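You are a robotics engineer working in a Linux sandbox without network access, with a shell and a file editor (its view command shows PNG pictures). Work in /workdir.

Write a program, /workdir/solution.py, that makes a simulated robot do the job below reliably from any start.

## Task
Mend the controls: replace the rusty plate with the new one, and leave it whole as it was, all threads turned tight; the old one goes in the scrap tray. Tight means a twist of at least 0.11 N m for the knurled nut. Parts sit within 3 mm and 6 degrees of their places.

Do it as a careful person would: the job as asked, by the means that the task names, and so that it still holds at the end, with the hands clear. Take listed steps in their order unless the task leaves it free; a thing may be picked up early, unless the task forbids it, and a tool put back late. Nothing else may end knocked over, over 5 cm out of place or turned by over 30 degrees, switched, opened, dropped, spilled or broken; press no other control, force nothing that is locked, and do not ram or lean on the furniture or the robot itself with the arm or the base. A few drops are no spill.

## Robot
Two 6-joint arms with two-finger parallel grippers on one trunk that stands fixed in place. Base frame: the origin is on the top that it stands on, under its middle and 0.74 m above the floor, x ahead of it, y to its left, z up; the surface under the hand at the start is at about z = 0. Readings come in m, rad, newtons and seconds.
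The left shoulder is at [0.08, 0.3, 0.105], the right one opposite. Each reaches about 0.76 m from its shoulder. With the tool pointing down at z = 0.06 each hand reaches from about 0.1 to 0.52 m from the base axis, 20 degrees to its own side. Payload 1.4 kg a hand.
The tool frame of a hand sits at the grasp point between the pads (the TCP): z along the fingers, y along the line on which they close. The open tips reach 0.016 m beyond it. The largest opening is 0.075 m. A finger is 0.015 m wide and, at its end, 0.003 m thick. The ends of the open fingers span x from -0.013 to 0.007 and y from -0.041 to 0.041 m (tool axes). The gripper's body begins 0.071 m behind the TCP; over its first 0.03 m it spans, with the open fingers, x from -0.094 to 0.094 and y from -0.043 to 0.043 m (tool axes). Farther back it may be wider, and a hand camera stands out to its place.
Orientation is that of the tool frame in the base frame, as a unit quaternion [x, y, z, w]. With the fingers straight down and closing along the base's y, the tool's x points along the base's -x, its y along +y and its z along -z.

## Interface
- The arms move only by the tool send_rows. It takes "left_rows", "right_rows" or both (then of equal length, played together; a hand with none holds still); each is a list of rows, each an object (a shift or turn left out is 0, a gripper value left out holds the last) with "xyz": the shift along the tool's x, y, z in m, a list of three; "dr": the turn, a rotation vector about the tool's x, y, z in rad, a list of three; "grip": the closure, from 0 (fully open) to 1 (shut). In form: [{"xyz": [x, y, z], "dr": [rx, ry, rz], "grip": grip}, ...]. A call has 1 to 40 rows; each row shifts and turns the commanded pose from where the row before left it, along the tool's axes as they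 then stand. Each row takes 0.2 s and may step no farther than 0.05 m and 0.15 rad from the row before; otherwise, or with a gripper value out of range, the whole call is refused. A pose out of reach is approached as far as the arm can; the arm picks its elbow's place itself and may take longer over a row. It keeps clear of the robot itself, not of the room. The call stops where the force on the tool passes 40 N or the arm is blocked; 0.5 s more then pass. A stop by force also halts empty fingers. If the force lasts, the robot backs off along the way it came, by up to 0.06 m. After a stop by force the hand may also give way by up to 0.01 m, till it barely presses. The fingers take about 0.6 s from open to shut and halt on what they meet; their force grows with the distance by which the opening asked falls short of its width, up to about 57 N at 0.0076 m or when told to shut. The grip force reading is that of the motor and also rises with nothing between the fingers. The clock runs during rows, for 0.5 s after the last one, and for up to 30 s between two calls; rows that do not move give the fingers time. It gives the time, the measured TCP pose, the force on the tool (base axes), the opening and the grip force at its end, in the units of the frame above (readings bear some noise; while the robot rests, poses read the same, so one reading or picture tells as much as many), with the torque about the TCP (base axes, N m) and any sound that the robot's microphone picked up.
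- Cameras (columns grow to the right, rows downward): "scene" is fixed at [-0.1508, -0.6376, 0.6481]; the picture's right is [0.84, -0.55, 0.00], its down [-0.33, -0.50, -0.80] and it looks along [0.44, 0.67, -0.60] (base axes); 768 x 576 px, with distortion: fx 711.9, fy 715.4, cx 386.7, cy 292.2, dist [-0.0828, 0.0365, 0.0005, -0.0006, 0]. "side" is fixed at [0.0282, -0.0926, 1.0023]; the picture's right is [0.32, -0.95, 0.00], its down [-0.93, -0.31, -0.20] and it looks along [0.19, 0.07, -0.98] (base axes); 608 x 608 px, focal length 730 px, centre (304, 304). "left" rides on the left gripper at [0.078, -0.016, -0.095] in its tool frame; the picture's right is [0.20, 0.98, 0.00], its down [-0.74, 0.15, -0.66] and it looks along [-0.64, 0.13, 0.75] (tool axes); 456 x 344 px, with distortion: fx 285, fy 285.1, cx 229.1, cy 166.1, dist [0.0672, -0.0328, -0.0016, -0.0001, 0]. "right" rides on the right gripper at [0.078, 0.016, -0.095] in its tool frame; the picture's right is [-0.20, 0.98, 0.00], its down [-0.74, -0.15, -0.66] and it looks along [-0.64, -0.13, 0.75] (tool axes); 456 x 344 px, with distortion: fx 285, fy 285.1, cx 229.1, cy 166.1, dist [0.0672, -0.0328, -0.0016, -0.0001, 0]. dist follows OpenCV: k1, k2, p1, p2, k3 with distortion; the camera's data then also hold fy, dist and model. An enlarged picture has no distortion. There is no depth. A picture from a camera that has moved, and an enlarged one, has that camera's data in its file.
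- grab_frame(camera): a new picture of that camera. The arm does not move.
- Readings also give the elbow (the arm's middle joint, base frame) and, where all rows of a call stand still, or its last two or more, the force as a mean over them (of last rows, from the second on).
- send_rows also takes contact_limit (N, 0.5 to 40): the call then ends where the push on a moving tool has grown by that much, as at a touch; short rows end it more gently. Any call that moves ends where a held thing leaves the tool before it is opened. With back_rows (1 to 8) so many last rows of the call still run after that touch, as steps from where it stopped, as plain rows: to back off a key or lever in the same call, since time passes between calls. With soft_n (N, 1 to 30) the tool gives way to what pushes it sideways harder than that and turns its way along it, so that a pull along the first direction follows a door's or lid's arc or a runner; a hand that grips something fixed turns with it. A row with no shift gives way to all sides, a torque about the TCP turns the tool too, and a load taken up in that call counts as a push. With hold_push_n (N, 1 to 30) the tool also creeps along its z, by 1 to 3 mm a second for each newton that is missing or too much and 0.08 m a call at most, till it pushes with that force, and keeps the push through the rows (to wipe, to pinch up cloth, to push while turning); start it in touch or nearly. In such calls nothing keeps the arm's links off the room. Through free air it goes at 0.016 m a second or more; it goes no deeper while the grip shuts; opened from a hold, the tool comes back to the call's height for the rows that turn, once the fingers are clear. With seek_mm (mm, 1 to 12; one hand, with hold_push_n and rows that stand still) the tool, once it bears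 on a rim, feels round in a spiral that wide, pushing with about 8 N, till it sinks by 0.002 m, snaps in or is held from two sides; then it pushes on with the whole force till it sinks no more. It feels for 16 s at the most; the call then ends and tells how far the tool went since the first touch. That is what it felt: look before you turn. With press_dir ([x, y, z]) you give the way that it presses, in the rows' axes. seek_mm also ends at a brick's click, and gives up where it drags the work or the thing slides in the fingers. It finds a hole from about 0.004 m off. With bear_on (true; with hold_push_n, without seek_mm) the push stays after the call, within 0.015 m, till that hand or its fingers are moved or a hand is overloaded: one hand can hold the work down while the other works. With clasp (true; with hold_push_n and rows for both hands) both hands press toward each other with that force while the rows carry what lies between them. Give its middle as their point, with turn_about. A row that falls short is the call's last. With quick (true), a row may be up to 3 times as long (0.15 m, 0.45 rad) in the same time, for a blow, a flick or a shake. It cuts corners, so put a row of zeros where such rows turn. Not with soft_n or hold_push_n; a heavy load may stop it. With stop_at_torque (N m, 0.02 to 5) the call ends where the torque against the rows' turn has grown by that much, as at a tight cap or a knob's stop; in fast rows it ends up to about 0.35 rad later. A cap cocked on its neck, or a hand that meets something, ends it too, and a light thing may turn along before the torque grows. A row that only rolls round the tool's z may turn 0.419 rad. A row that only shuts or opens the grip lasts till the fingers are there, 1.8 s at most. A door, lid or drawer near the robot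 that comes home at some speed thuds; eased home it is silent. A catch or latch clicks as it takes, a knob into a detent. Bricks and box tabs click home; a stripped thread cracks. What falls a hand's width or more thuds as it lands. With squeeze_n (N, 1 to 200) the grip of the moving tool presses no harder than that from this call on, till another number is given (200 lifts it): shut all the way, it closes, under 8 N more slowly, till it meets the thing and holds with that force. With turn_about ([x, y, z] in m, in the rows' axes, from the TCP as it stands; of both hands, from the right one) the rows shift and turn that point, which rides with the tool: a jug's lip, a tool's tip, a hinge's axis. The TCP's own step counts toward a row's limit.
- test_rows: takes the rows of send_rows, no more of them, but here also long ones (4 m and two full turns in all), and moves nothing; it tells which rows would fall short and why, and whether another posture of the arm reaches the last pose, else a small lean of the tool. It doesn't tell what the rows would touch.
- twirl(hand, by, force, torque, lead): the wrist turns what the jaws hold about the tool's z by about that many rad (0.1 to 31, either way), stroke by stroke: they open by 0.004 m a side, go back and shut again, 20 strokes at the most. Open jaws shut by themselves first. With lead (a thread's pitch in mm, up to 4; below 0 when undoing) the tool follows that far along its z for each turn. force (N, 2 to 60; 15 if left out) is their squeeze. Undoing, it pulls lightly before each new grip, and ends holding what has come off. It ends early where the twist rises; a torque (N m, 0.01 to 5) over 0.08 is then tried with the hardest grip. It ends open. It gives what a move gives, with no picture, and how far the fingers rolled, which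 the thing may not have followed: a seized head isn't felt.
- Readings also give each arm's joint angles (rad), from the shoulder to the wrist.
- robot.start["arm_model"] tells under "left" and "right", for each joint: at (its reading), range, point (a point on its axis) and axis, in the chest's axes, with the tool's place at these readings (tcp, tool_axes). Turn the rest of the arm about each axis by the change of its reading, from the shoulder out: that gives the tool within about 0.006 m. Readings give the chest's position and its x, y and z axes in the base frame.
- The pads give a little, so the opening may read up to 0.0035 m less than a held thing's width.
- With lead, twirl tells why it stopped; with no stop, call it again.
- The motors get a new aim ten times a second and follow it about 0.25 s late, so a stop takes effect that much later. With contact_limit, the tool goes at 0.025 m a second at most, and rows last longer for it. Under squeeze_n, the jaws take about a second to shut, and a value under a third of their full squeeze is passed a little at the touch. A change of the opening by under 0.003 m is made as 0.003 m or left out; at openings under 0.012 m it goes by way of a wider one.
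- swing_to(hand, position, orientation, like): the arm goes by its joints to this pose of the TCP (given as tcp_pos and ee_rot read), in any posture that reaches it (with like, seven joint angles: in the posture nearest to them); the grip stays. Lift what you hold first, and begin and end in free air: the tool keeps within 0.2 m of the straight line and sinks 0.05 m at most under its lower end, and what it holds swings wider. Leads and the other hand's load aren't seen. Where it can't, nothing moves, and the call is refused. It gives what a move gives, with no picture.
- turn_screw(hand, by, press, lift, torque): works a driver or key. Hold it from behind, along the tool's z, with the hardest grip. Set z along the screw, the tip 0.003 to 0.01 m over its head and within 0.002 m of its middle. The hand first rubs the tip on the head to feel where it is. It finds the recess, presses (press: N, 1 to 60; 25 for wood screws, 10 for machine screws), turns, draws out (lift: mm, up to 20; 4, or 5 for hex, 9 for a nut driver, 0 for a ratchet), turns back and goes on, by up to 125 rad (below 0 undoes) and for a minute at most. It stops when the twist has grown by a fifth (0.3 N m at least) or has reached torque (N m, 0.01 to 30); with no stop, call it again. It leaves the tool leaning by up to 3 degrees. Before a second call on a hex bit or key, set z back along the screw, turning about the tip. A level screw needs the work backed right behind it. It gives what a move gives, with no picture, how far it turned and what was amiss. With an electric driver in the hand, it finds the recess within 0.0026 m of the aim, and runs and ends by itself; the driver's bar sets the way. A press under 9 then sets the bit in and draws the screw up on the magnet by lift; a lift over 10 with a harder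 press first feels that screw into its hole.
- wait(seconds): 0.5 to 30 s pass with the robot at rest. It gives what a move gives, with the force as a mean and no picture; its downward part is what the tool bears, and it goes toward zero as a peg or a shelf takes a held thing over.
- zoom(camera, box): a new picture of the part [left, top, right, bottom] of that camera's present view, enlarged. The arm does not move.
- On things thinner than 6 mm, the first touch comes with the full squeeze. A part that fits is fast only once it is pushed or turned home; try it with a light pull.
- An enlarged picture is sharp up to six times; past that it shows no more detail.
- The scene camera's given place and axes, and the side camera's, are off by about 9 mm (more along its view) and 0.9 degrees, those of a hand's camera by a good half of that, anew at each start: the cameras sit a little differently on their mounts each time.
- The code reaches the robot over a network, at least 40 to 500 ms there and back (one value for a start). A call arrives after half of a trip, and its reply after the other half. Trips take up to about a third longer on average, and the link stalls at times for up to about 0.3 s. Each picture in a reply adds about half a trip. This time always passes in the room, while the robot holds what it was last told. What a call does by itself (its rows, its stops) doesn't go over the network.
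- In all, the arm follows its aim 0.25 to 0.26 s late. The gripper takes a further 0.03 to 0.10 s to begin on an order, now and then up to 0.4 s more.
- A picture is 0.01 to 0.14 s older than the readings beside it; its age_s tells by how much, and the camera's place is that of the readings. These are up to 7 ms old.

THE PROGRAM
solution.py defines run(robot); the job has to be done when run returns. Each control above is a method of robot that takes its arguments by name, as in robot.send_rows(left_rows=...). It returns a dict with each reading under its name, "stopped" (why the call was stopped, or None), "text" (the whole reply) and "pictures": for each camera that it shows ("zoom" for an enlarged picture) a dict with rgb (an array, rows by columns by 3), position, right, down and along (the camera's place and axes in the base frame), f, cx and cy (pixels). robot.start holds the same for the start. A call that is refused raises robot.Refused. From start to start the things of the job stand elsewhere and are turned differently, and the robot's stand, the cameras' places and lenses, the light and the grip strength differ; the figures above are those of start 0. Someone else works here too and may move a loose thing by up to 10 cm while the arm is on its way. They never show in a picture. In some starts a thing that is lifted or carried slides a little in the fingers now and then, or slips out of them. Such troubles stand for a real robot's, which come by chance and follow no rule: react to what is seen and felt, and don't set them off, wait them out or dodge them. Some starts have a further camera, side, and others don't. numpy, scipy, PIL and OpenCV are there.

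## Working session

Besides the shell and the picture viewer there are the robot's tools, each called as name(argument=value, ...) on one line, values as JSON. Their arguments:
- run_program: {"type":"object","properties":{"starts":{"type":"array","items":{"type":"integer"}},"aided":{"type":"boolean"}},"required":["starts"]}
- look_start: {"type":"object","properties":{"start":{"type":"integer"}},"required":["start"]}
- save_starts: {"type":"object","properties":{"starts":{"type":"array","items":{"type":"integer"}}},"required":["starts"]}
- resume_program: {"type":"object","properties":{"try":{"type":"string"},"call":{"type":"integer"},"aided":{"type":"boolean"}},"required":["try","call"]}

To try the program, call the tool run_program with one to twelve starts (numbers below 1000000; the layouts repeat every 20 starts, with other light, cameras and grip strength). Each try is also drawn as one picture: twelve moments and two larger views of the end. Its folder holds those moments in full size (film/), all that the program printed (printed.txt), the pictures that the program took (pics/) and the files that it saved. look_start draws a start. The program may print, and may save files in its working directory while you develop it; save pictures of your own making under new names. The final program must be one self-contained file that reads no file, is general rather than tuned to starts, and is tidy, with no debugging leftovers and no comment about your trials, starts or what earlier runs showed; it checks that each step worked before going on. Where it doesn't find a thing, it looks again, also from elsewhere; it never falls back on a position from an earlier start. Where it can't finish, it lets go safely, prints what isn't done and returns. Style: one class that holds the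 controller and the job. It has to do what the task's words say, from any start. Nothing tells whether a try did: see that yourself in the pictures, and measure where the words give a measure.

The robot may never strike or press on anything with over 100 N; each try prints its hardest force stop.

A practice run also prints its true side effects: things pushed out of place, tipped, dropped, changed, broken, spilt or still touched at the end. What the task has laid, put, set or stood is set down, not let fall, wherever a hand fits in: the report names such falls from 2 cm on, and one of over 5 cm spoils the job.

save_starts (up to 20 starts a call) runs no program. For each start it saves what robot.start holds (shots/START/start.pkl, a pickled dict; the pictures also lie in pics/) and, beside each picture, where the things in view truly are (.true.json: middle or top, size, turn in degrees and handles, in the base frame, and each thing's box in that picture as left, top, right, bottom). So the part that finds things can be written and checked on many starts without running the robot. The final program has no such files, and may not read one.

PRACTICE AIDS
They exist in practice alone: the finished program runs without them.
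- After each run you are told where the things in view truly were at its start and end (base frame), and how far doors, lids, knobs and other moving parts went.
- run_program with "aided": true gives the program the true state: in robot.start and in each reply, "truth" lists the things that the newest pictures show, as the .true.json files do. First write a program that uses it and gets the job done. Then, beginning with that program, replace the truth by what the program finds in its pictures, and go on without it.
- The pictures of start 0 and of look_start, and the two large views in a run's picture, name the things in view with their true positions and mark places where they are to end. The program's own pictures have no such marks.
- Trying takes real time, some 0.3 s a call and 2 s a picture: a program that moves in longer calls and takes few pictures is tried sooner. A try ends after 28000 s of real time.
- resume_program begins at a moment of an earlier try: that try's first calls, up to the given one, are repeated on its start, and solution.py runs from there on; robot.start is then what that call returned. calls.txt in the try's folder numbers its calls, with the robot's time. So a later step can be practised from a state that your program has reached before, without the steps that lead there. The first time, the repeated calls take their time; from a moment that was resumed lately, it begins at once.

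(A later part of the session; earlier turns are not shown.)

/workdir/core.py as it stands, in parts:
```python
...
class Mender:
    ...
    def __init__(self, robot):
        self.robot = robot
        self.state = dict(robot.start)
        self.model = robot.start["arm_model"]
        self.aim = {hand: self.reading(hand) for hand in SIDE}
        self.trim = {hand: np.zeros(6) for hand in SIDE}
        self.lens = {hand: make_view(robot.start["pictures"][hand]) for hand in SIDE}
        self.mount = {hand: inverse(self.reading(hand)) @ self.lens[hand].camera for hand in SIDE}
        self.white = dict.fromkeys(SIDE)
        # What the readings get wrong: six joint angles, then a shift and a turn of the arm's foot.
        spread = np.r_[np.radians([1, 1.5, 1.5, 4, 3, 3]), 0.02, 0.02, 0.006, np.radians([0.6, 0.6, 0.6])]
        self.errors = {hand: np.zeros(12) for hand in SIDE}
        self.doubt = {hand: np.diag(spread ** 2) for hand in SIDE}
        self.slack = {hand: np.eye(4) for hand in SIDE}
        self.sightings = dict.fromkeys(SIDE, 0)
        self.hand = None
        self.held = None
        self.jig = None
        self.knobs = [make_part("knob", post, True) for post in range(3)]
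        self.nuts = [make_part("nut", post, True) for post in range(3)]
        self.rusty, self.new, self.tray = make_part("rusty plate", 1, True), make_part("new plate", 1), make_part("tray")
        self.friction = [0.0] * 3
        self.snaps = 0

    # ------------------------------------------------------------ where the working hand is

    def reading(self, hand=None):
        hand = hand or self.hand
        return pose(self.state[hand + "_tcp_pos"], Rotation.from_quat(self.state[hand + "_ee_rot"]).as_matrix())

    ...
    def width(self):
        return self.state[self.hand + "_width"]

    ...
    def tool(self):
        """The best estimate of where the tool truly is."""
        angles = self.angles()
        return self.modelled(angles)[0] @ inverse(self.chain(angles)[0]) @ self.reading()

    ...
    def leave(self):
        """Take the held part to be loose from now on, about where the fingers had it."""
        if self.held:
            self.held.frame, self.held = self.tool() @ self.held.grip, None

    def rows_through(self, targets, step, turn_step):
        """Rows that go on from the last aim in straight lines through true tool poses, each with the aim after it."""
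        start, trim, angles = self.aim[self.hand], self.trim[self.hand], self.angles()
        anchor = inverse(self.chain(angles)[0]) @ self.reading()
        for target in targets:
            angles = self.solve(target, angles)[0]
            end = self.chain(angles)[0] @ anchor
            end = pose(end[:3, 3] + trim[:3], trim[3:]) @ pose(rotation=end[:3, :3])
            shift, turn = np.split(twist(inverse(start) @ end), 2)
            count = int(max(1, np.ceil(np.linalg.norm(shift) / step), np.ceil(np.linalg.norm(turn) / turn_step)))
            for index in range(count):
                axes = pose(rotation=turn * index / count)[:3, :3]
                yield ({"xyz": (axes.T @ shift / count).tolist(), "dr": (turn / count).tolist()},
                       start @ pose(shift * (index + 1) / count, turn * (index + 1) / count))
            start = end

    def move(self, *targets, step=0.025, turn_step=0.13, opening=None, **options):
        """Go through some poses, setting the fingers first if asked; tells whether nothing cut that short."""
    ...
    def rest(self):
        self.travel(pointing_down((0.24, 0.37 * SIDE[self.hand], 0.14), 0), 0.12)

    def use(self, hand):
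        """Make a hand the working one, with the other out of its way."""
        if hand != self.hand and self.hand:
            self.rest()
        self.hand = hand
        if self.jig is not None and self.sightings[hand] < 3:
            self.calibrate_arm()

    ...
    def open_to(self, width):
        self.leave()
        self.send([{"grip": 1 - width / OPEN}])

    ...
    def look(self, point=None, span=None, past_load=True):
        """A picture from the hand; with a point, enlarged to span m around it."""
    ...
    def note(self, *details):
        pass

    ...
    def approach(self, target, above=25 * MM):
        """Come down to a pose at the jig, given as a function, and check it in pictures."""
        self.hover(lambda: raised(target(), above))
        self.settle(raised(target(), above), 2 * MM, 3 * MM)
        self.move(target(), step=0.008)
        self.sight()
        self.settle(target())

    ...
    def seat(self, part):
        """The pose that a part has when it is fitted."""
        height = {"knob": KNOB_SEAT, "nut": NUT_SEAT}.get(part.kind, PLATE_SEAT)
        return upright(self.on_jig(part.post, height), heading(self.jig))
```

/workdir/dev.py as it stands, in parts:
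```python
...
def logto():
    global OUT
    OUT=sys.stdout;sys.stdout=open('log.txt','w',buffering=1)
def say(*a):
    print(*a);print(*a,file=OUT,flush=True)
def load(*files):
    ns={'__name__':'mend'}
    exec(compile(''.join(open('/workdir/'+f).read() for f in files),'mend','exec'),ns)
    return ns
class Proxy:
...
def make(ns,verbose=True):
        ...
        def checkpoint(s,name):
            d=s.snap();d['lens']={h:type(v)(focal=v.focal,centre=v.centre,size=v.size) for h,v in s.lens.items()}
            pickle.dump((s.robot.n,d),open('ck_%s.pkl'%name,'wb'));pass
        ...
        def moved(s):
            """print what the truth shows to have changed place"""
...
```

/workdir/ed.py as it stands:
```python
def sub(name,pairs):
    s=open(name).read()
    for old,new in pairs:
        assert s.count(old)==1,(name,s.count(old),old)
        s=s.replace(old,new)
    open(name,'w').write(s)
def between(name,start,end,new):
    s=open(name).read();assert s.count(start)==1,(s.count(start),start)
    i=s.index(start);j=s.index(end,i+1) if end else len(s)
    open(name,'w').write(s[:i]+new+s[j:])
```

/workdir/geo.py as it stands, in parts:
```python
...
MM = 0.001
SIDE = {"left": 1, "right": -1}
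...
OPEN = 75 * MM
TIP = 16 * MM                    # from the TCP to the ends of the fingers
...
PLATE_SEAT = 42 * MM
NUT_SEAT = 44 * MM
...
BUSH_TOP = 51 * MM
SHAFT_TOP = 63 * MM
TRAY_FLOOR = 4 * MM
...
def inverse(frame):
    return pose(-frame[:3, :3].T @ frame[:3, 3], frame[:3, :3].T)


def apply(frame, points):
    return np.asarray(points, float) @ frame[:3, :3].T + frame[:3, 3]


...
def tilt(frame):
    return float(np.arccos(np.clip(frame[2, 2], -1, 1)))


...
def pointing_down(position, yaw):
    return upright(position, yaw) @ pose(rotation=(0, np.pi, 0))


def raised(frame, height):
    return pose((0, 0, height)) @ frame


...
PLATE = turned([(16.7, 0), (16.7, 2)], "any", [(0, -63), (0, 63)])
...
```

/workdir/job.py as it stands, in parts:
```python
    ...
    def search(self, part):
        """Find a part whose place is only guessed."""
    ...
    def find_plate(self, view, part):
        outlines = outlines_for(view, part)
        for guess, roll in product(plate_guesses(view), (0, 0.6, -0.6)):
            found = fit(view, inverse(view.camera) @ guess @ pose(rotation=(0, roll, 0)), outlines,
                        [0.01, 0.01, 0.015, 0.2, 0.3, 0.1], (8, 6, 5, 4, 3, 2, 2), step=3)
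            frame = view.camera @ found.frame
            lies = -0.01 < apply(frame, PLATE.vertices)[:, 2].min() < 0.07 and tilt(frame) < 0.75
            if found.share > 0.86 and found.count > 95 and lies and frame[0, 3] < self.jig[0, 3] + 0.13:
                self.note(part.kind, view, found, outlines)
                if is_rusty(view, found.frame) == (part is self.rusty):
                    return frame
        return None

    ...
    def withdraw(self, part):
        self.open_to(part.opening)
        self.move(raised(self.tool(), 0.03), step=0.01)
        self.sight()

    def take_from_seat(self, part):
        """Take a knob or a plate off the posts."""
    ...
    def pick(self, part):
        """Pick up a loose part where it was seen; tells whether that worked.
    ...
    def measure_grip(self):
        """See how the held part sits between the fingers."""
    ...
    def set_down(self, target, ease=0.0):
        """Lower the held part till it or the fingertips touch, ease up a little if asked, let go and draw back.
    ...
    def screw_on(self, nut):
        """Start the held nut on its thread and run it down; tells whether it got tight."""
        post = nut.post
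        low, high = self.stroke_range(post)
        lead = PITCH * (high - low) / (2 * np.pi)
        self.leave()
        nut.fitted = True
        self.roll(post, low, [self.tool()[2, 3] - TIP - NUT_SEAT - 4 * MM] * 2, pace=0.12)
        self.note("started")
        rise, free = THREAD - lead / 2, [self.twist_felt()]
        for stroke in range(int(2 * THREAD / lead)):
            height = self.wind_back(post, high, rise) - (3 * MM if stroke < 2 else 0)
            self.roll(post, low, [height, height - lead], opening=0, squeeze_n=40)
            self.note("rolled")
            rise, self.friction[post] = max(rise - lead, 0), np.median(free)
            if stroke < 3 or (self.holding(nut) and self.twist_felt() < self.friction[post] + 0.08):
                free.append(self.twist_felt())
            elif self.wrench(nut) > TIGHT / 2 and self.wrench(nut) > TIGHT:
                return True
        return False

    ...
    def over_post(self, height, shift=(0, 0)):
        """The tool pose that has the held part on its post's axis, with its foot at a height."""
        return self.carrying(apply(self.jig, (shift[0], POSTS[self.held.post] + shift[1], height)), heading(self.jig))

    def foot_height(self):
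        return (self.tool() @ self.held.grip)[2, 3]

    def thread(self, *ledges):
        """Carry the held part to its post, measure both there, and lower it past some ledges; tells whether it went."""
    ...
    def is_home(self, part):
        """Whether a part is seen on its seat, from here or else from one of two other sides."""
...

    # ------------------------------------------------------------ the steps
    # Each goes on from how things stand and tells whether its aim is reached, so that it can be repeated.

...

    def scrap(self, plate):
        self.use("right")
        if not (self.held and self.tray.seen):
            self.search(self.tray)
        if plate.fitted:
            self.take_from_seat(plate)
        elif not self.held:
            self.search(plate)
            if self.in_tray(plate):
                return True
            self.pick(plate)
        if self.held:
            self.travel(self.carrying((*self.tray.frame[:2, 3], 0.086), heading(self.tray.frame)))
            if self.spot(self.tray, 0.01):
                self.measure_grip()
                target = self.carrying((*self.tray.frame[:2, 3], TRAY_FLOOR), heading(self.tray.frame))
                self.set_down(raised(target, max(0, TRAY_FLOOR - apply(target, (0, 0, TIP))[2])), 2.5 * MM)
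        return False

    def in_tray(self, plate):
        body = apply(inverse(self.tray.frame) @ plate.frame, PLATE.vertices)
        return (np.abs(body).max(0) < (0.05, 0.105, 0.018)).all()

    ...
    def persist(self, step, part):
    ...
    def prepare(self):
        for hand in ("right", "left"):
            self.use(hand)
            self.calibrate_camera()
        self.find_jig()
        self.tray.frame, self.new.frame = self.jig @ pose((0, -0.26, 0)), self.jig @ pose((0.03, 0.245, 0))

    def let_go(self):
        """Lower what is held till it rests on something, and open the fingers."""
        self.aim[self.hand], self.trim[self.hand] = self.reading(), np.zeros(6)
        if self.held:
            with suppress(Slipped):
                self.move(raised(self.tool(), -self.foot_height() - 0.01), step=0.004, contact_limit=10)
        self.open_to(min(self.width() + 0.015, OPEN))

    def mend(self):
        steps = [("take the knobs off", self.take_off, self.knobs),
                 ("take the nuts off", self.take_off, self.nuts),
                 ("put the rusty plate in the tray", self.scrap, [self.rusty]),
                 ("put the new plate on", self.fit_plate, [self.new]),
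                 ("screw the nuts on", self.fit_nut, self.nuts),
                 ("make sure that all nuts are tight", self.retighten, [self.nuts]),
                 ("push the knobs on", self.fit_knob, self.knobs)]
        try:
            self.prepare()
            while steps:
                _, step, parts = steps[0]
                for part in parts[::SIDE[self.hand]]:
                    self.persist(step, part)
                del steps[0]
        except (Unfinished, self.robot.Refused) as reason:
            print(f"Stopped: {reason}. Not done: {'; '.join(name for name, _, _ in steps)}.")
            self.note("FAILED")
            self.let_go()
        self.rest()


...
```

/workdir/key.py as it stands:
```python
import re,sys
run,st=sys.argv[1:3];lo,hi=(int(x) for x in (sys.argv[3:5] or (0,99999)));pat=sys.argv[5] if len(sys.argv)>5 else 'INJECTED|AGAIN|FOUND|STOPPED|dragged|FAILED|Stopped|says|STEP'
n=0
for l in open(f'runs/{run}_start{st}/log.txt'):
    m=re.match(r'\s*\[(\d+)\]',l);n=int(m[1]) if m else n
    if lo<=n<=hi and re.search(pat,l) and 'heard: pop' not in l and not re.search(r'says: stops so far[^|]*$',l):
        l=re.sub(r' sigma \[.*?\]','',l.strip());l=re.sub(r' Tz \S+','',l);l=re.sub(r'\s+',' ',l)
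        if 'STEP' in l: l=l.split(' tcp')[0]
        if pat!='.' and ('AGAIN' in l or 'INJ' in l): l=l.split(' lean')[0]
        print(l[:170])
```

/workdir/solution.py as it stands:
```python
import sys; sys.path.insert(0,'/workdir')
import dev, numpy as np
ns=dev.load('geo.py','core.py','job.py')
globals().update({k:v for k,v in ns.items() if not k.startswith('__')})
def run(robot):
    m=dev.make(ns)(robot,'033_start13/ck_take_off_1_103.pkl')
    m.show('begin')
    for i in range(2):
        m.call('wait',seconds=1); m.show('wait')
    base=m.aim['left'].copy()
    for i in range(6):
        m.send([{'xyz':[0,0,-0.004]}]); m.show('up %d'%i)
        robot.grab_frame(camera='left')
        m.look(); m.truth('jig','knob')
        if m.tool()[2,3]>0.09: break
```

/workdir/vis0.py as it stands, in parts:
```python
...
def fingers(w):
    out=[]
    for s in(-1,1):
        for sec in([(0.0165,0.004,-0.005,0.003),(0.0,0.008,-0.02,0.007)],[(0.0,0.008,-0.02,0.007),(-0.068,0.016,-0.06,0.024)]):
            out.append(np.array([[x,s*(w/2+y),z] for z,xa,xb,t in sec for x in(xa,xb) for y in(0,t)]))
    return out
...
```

```bash
cd /workdir && python3 key.py 030 29 243 275 . | head -20; python3 key.py 033 9 280 300 . ; for r in 027 028 029 031 032 033; do for f in runs/${r}_start*/log.txt; do grep -H -E "FOUND.* plate" $f | grep -E "plate \[ *-?[0-9]{1,2}\. +-?[0-9]{1,2}\. " | sed 's/runs\///; s/\/log.txt//'; done; done 2>/dev/null
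```

```text
[244] took R t 439 tcp [ 1.3 0. 50.1] lean [-0. -0.2] yaw 90.1 F [-1.4, -2.8, -0.9] w 34.9 33.8
[245] TROUBLE slipped R t 442 tcp [ 0.6 0.3 79.8] lean [-0.3 -0.6] yaw 90.5 F [-0.5, -1.9, 0.2] w 0.0 39.8
[245] AGAIN scrap 0 R t 442 tcp [ 0.6 0.3 79.8] lean [-0.3 -0.6] yaw 90.5 F [-0.5, -1.9, 0.2] w 0.0 39.8
[249] fit rusty plate share 0.87 n 171 at [ 2.53 -0.94 40.42]
[252] fit rusty plate share 0.75 n 156 at [ 1.23 3.33 39.33]
[256] fit rusty plate share 0.85 n 208 at [ 0.77 0.34 42.47]
[257] taking R t 454 tcp [ 0.2 1.3 52.7] lean [-0.7 -1.1] yaw 90.5 F [-1.0, -0.4, -0.3] w 52.6 0.1
[258] took R t 455 tcp [ 1.1 1.1 52.8] lean [-0.6 -1.4] yaw 90.6 F [-2.5, -3.8, -0.1] w 33.5 35.3
[261] fit tray share 1.00 n 116 at [ -26.38 -297.69 -1.08]
[262] fit held share 0.88 n 167 at [ -23.78 -299.54 85.9 ]
[265] setting down R t 464 tcp [ -27.1 -293.3 21.1] lean [-3.7 1.1] yaw 91.7 F [-1.6, 1.4, 5.8] w 33.5 35.6
[270] AGAIN scrap 1 R t 469 tcp [ -27.4 -294.1 47.1] lean [-4.5 0.8] yaw 91.6 F [-0.1, 0.1, -2.4] w 52.6 0.0
[274] fit rusty plate share 0.98 n 172 at [ -23.52 -296.28 3.33]
[274] STEP fit_plate new 1 R t 474
[280] fit held share 0.97 n 188 at [ 1.64 -0.59 73.21]
[283] INJECTED new plate L t 527 tcp [-1.1 1. 76.5] lean [-2.4 1.6] yaw -89.9 F [0.1, -0.2, -1.1] w 42.5 0.2
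[284] TROUBLE slipped L t 529 tcp [ 0.3 0.4 78.5] lean [-1.7 1.5] yaw -89.9 F [-0.7, 1.1, -0.2] w 5.5 36.8
NEWLY [('new plate', [0.281, 0.03, 0.049], -90.0, 32)]
[284] AGAIN fit_plate 0 L t 529 tcp [ 0.3 0.4 78.5] lean [-1.7 1.5] yaw -89.9 F [-0.7, 1.1, -0.2] w 5.5 36.8
[285] STOPPED send_rows: stopped in row 1 (left hand): the held thing left the tool; the commanded pose is now the measured one
[285] send_rows says: stopped in row 1 (left hand): the held thing left the tool; the commanded pose is now the measured one
[288] fit new plate share 0.89 n 185 at [ 0.11 0.37 49.32]
[288] FOUND after 4 calls new plate [-0. 0. 50.] tilt 18 yaw -0 | true ([-1.0, 0.0, 49.0], 32, -90.0)
[292] fit new plate share 0.75 n 152 at [ 1.67 -5.19 41.7 ]
[295] fit new plate share 0.68 n 169 at [ 1.7 -4.4 44.35]
[296] taking L t 544 tcp [ 1.8 -5.8 51.9] lean [ 0.5 -2. ] yaw -90.3 F [-0.5, 0.0, 1.3] w 51.9 0.2
[297] took L t 550 tcp [ 2.4 -5.3 50.1] lean [ 0.8 -1.8] yaw -90.4 F [1.7, -1.3, -0.2] w 33.5 30.0
[298] TROUBLE slipped L t 552 tcp [ 0.3 -4.5 62.2] lean [-0.1 -1. ] yaw -90.0 F [-1.5, 2.0, -4.0] w 25.7 30.5
NEWLY [('new plate', [0.282, 0.03, 0.056], -90.0, 41)]
[298] AGAIN fit_plate 1 L t 552 tcp [ 0.3 -4.5 62.2] lean [-0.1 -1. ] yaw -90.0 F [-1.5, 2.0, -4.0] w 25.7 30.5
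[299] STOPPED send_rows: stopped in row 1 (left hand): the held thing left the tool; the commanded pose is now the measured one
[299] send_rows says: stopped in row 1 (left hand): the held thing left the tool; the commanded pose is now the measured one
027_start19:[294] FOUND after 4 calls rusty plate [-12. -93.  30.] tilt 20 yaw 164 | true ([-11.0, -91.0, 29.0], 21, -106.0)
027_start2:[291] FOUND after 4 calls rusty plate [ 1. -1. 43.] tilt 1 yaw -0 | true ([0.0, -1.0, 43.0], 0, -90.0)
027_start5:[567] FOUND after 4 calls rusty plate [ 1. -1. 42.] tilt 2 yaw 0 | true ([0.0, 0.0, 43.0], 0, -90.0)
027_start5:[579] FOUND after 4 calls rusty plate [ 0. -0. 44.] tilt 2 yaw -1 | true ([0.0, 0.0, 43.0], 0, -90.0)
027_start5:[603] FOUND after 16 calls rusty plate [ 2.  2. 39.] tilt 4 yaw 2 | true ([0.0, 0.0, 43.0], 0, -90.0)
027_start5:[615] FOUND after 4 calls rusty plate [-0. -0. 43.] tilt 2 yaw -1 | true ([0.0, 0.0, 43.0], 0, -90.0)
027_start5:[625] FOUND after 4 calls rusty plate [ 0.  0. 44.] tilt 2 yaw -1 | true ([0.0, 0.0, 43.0], 0, -90.0)
027_start5:[635] FOUND after 4 calls rusty plate [ 1. -0. 43.] tilt 1 yaw -0 | true ([0.0, 0.0, 43.0], 0, -90.0)
027_start5:[689] FOUND after 48 calls rusty plate [-2.  2. 42.] tilt 2 yaw 2 | true ([0.0, 0.0, 43.0], 0, -90.0)
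027_start5:[697] FOUND after 4 calls rusty plate [-0. -0. 45.] tilt 2 yaw -1 | true ([0.0, 0.0, 43.0], 0, -90.0)
027_start5:[709] FOUND after 4 calls rusty plate [ 1. -1. 41.] tilt 3 yaw 0 | true ([0.0, 0.0, 43.0], 0, -90.0)
027_start5:[719] FOUND after 4 calls rusty plate [ 1. -1. 44.] tilt 1 yaw -0 | true ([0.0, 0.0, 43.0], 0, -90.0)
027_start5:[765] FOUND after 38 calls rusty plate [ 0.  0. 47.] tilt 3 yaw -0 | true ([0.0, 0.0, 43.0], 0, -90.0)
033_start25:[472] FOUND after 4 calls new plate [97. 87.  8.] tilt 4 yaw 51 | true ([98.0, 86.0, 6.0], 176, -39.0)
033_start3:[279] FOUND after 16 calls rusty plate [ 2.  3. 41.] tilt 8 yaw -179 | true ([0.0, 0.0, 43.0], 0, -90.0)
033_start4:[292] FOUND after 2 calls rusty plate [-3.  2. 43.] tilt 1 yaw -0 | true ([0.0, 0.0, 43.0], 0, -90.0)
033_start4:[345] FOUND after 4 calls new plate [81. 88.  9.] tilt 10 yaw 52 | true ([80.0, 82.0, 10.0], 171, -38.0)
033_start7:[270] FOUND after 2 calls rusty plate [-5.  3. 41.] tilt 2 yaw 0 | true ([-1.0, 0.0, 43.0], 0, -90.0)
033_start9:[288] FOUND after 4 calls new plate [-0.  0. 50.] tilt 18 yaw -0 | true ([-1.0, 0.0, 49.0], 32, -90.0)
```

```bash
cd /workdir && ls runs/033_start9/ov | awk -F_ '$1>=286 && $1<=303' | tr '\n' ' '; python3 ov.py 033_9:288,293,296,298,303,316; cat ov.py
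```

```text
0288_new.jpg 0292_new.jpg 0295_new.jpg import sys,glob,cv2,numpy as np
ims=[]
for a in sys.argv[1:]:
    d,ns=a.split(':')
    for n in ns.split(','):
        for f in sorted(glob.glob(f'runs/{d.replace("_","_start")}/ov/{int(n):04d}_*.jpg'))[-1:]:
            im=cv2.resize(cv2.imread(f),(456,344),interpolation=cv2.INTER_AREA);cv2.putText(im,f'{d}:{n}',(5,20),0,.6,(0,255,255),2);ims.append(im)
c=min(4,len(ims));ims+=[ims[0]*0]*(-len(ims)%c)
cv2.imwrite('t.png',np.vstack([np.hstack(ims[i:i+c]) for i in range(0,len(ims),c)]))
```

View /workdir/t.png

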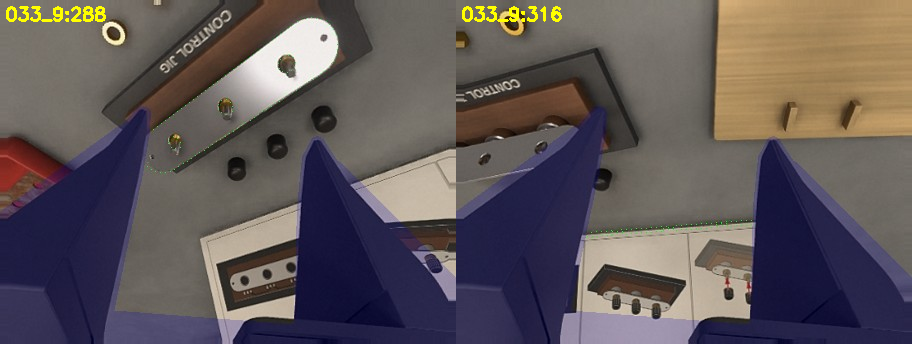

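```bash
cd /workdir && cat > e4.py <<'E'
from ed import *
sub('core.py',[
('''            self.leave()
            raise Slipped
''','''            self.let_go()
            raise Slipped
'''),
('''    def rows_through(self''','''    def let_go(self):
        """Lower what the fingers may still have till it rests on something, and open them."""
        depth = self.foot_height() + 0.01 if self.held and self.width() > MM else 0
        self.aim[self.hand], self.trim[self.hand] = self.reading(), np.zeros(6)
        self.leave()
        if depth:
            self.move(raised(self.tool(), -depth), step=0.004, contact_limit=8)
        self.open_to(min(self.width() + 0.015, OPEN))

    def foot_height(self):
        return (self.tool() @ self.held.grip)[2, 3]

    def rows_through(self'''),
])
sub('job.py',[
('''    def foot_height(self):
        return (self.tool() @ self.held.grip)[2, 3]

''',''),
('''    def let_go(self):
        """Lower what is held till it rests on something, and open the fingers."""
        self.aim[self.hand], self.trim[self.hand] = self.reading(), np.zeros(6)
        if self.held:
            with suppress(Slipped):
                self.move(raised(self.tool(), -self.foot_height() - 0.01), step=0.004, contact_limit=10)
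        self.open_to(min(self.width() + 0.015, OPEN))

''',''),
('''            frame = view.camera @ found.frame
            lies = -0.01 < apply(frame, PLATE.vertices)[:, 2].min() < 0.07 and tilt(frame) < 0.75
            if found.share > 0.86 and found.count > 95 and lies and frame[0, 3] < self.jig[0, 3] + 0.13:
''','''            frame, eye = view.camera @ found.frame, inverse(found.frame)[:3, 3]
            lies = -0.01 < apply(frame, PLATE.vertices)[:, 2].min() < 0.07 and frame[0, 3] < self.jig[0, 3] + 0.13
            shows = found.share > 0.86 and found.count > 95 and eye[2] > 0.4 * np.linalg.norm(eye)
            if lies and shows and tilt(frame) < 1.2:
'''),
('''    def scrap(self, plate):
        self.use("right")
        if not (self.held and self.tray.seen):
            self.search(self.tray)
        if plate.fitted:
            self.take_from_seat(plate)
        elif not self.held:
            self.search(plate)
            if self.in_tray(plate):
                return True
            self.pick(plate)
        if self.held:
''','''    def scrap(self, plate):
        """A plate that has fallen into the tray is taken up again and laid down, if a few tries will do that."""
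        self.use("right")
        if not (self.held and self.tray.seen):
            self.search(self.tray)
        if not (self.held or plate.fitted):
            self.locate(plate)
            self.seen_in_tray += self.in_tray(plate)
            if self.in_tray(plate) and (self.laid or self.seen_in_tray > 4):
                return True
        self.laid = False
        if not self.held:
            (self.take_from_seat if plate.fitted else self.pick)(plate)
        if self.held:
'''),
('''                self.set_down(raised(target, max(0, TRAY_FLOOR - apply(target, (0, 0, TIP))[2])), 2.5 * MM)
''','''                self.laid = self.set_down(raised(target, max(0, TRAY_FLOOR - apply(target, (0, 0, TIP))[2])), 2.5 * MM)
'''),
('''            self.search(plate)
            if not self.pick(plate):
                return False
''','''            self.locate(plate)
            if plate.fitted:
                return True
            if not self.pick(plate):
                return False
'''),
('''    # ------------------------------------------------------------ the steps
''','''    def locate(self, plate):
        """Find a loose plate. One that has come down over the posts is pressed level, and then counts as fitted."""
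        self.search(plate)
        offset = inverse(self.seat(plate)) @ plate.frame
        if np.linalg.norm(offset[:2, 3]) < 0.01 and abs(offset[0, 1]) < 0.1:
            astride = pointing_down((0, 0.024 * SIDE[self.hand], NUT_SEAT + TIP), -SIDE[self.hand] * np.pi / 2)
            self.open_to(18 * MM)
            self.approach(lambda: raised(self.jig @ astride, 25 * MM), 10 * MM)
            self.move(raised(self.jig @ astride, -8 * MM), step=0.003)
            self.note("levelled")
            plate.fitted = self.tool()[2, 3] < astride[2, 3] + 4 * MM
            self.move(raised(self.jig @ astride, 30 * MM), step=0.01)
            self.open_to(OPEN)
            plate.fitted = plate.fitted and self.is_home(plate)
            if not plate.fitted:
                self.search(plate)

    # ------------------------------------------------------------ the steps
'''),
])
sub('core.py',[('''        self.snaps = 0
''','''        self.snaps = 0
        self.laid, self.seen_in_tray = False, 0
''')])
E
python3 e4.py; grep -h -E "FOUND.* plate" runs/0{27,28,29,31,32,33}_start*/log.txt | grep -v "true (\[-\?[01]" | grep rusty | head -30; cat dropset.py | head -30; sed -n 1,60p runs/027_start2/solution.py
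```

```text
[322] FOUND after 4 calls rusty plate [  28. -257.    5.] tilt 1 yaw 165 | true ([31.0, -253.0, 5.0], 0, -105.0)
[278] FOUND after 2 calls rusty plate [  46. -238.    6.] tilt 2 yaw 160 | true ([43.0, -237.0, 5.0], 0, -110.0)
[479] FOUND after 2 calls rusty plate [346.   3.   5.] tilt 3 yaw -123 | true ([344.0, 3.0, 5.0], 0, -115.0)
[327] FOUND after 2 calls rusty plate [ -30. -247.    5.] tilt 2 yaw 4 | true None
[446] FOUND after 2 calls rusty plate [ -31. -275.    7.] tilt 2 yaw 16 | true ([-29.0, -272.0, 5.0], 0, -75.0)
[313] FOUND after 2 calls rusty plate [ -46. -276.    5.] tilt 4 yaw 167 | true ([-48.0, -273.0, 5.0], 0, -102.0)
[304] FOUND after 2 calls rusty plate [ -36. -284.    6.] tilt 5 yaw 177 | true ([-39.0, -283.0, 5.0], 0, -93.0)
[282] FOUND after 2 calls rusty plate [ -43. -284.    8.] tilt 3 yaw 175 | true ([-48.0, -282.0, 5.0], 0, -95.0)
[302] FOUND after 2 calls rusty plate [  -0. -236.    6.] tilt 1 yaw 167 | true ([5.0, -239.0, 5.0], 0, -103.0)
[262] FOUND after 2 calls rusty plate [ -28. -284.    6.] tilt 2 yaw 1 | true ([-29.0, -283.0, 5.0], 0, -89.0)
import glob,re,pickle,numpy as np
def drops(batch='026'):
    out=[]
    for d in sorted(glob.glob('runs/%s_start*'%batch),key=lambda s:int(s.split('start')[1])):
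        for l in open(d+'/log.txt'):
            m=re.match(r'DROP (.*) call (\d+) from \[(.*?)\] to \[(.*?)\] yaw (\S+) tilt (\S+)',l)
            if m:
                n=int(m[2]);looks=sorted(f for f in glob.glob(d+'/lk/*.pkl') if n-7<=int(f[-8:-4])<=n)
                out.append(dict(run=d,kind=m[1],call=n,src=np.array(m[3].split(),float),at=np.array(m[4].split(),float),yaw=float(m[5]),tilt=float(m[6]),looks=looks))
    return out
if __name__=='__main__':
    D=drops();print(len(D));print(D[0]);p=pickle.load(open(D[0]['looks'][0],'rb'));print([t for t in p['truth'] if 'knob' in t['name']])
import sys; sys.path.insert(0,'/workdir')
import dev
ns=dev.load('geo.py','core.py','job.py')
def run(robot): dev.full(ns,robot,{'knob':0.04,'nut':0.03,'rusty plate':0.04,'new plate':0.03})grep: runs/028_start*/log.txt: No such file or directory
grep: runs/029_start*/log.txt: No such file or directory
grep: runs/032_start*/log.txt: No such file or directory
```

```bash
cd /workdir && cat > solution.py <<'E'
import sys; sys.path.insert(0,'/workdir')
import dev, numpy as np, traceback
ns=dev.load('geo.py','core.py','job.py')
globals().update({k:v for k,v in ns.items() if not k.startswith('__') and k!='run'})
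def run(robot):
    dev.logto();m=dev.make(ns)(robot);m.moved()
    def refit(plate):
        self=m;self.use('right');self.armed=False
        if not self.held:
            self.locate(plate)
            if plate.fitted: return True
            if not self.pick(plate): return False
            self.measure_grip()
        if not self.thread(SHAFT_TOP, BUSH_TOP): return False
        self.move(self.over_post(PLATE_SEAT - 3 * MM), step=0.003)
        self.move(self.over_post(PLATE_SEAT + MM))
        plate.fitted = True
        self.withdraw(plate)
        plate.fitted = self.is_home(plate)
        return plate.fitted
    done=0
    try:
        m.prepare()
        for parts in (m.knobs,m.nuts):
            for p in parts[::SIDE[m.hand]]: m.persist(m.take_off,p)
        type(m).hazard={'rusty plate':0.085}
        for i in range(6):
            m.laid,m.seen_in_tray=False,0
            m.persist(m.scrap,m.rusty);done+=1
            if i<5: m.persist(refit,m.rusty)
        dev.say('DONE',done,m.state['time_s'])
    except Exception as e:
        traceback.print_exc(file=sys.stdout);dev.say('FAILED',done,m.robot.n,repr(e));m.checkpoint('failed');m.look();m.moved()
    m.rest()
E
cp solution.py devwrap_plates.py
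```

```text
(no output)
```

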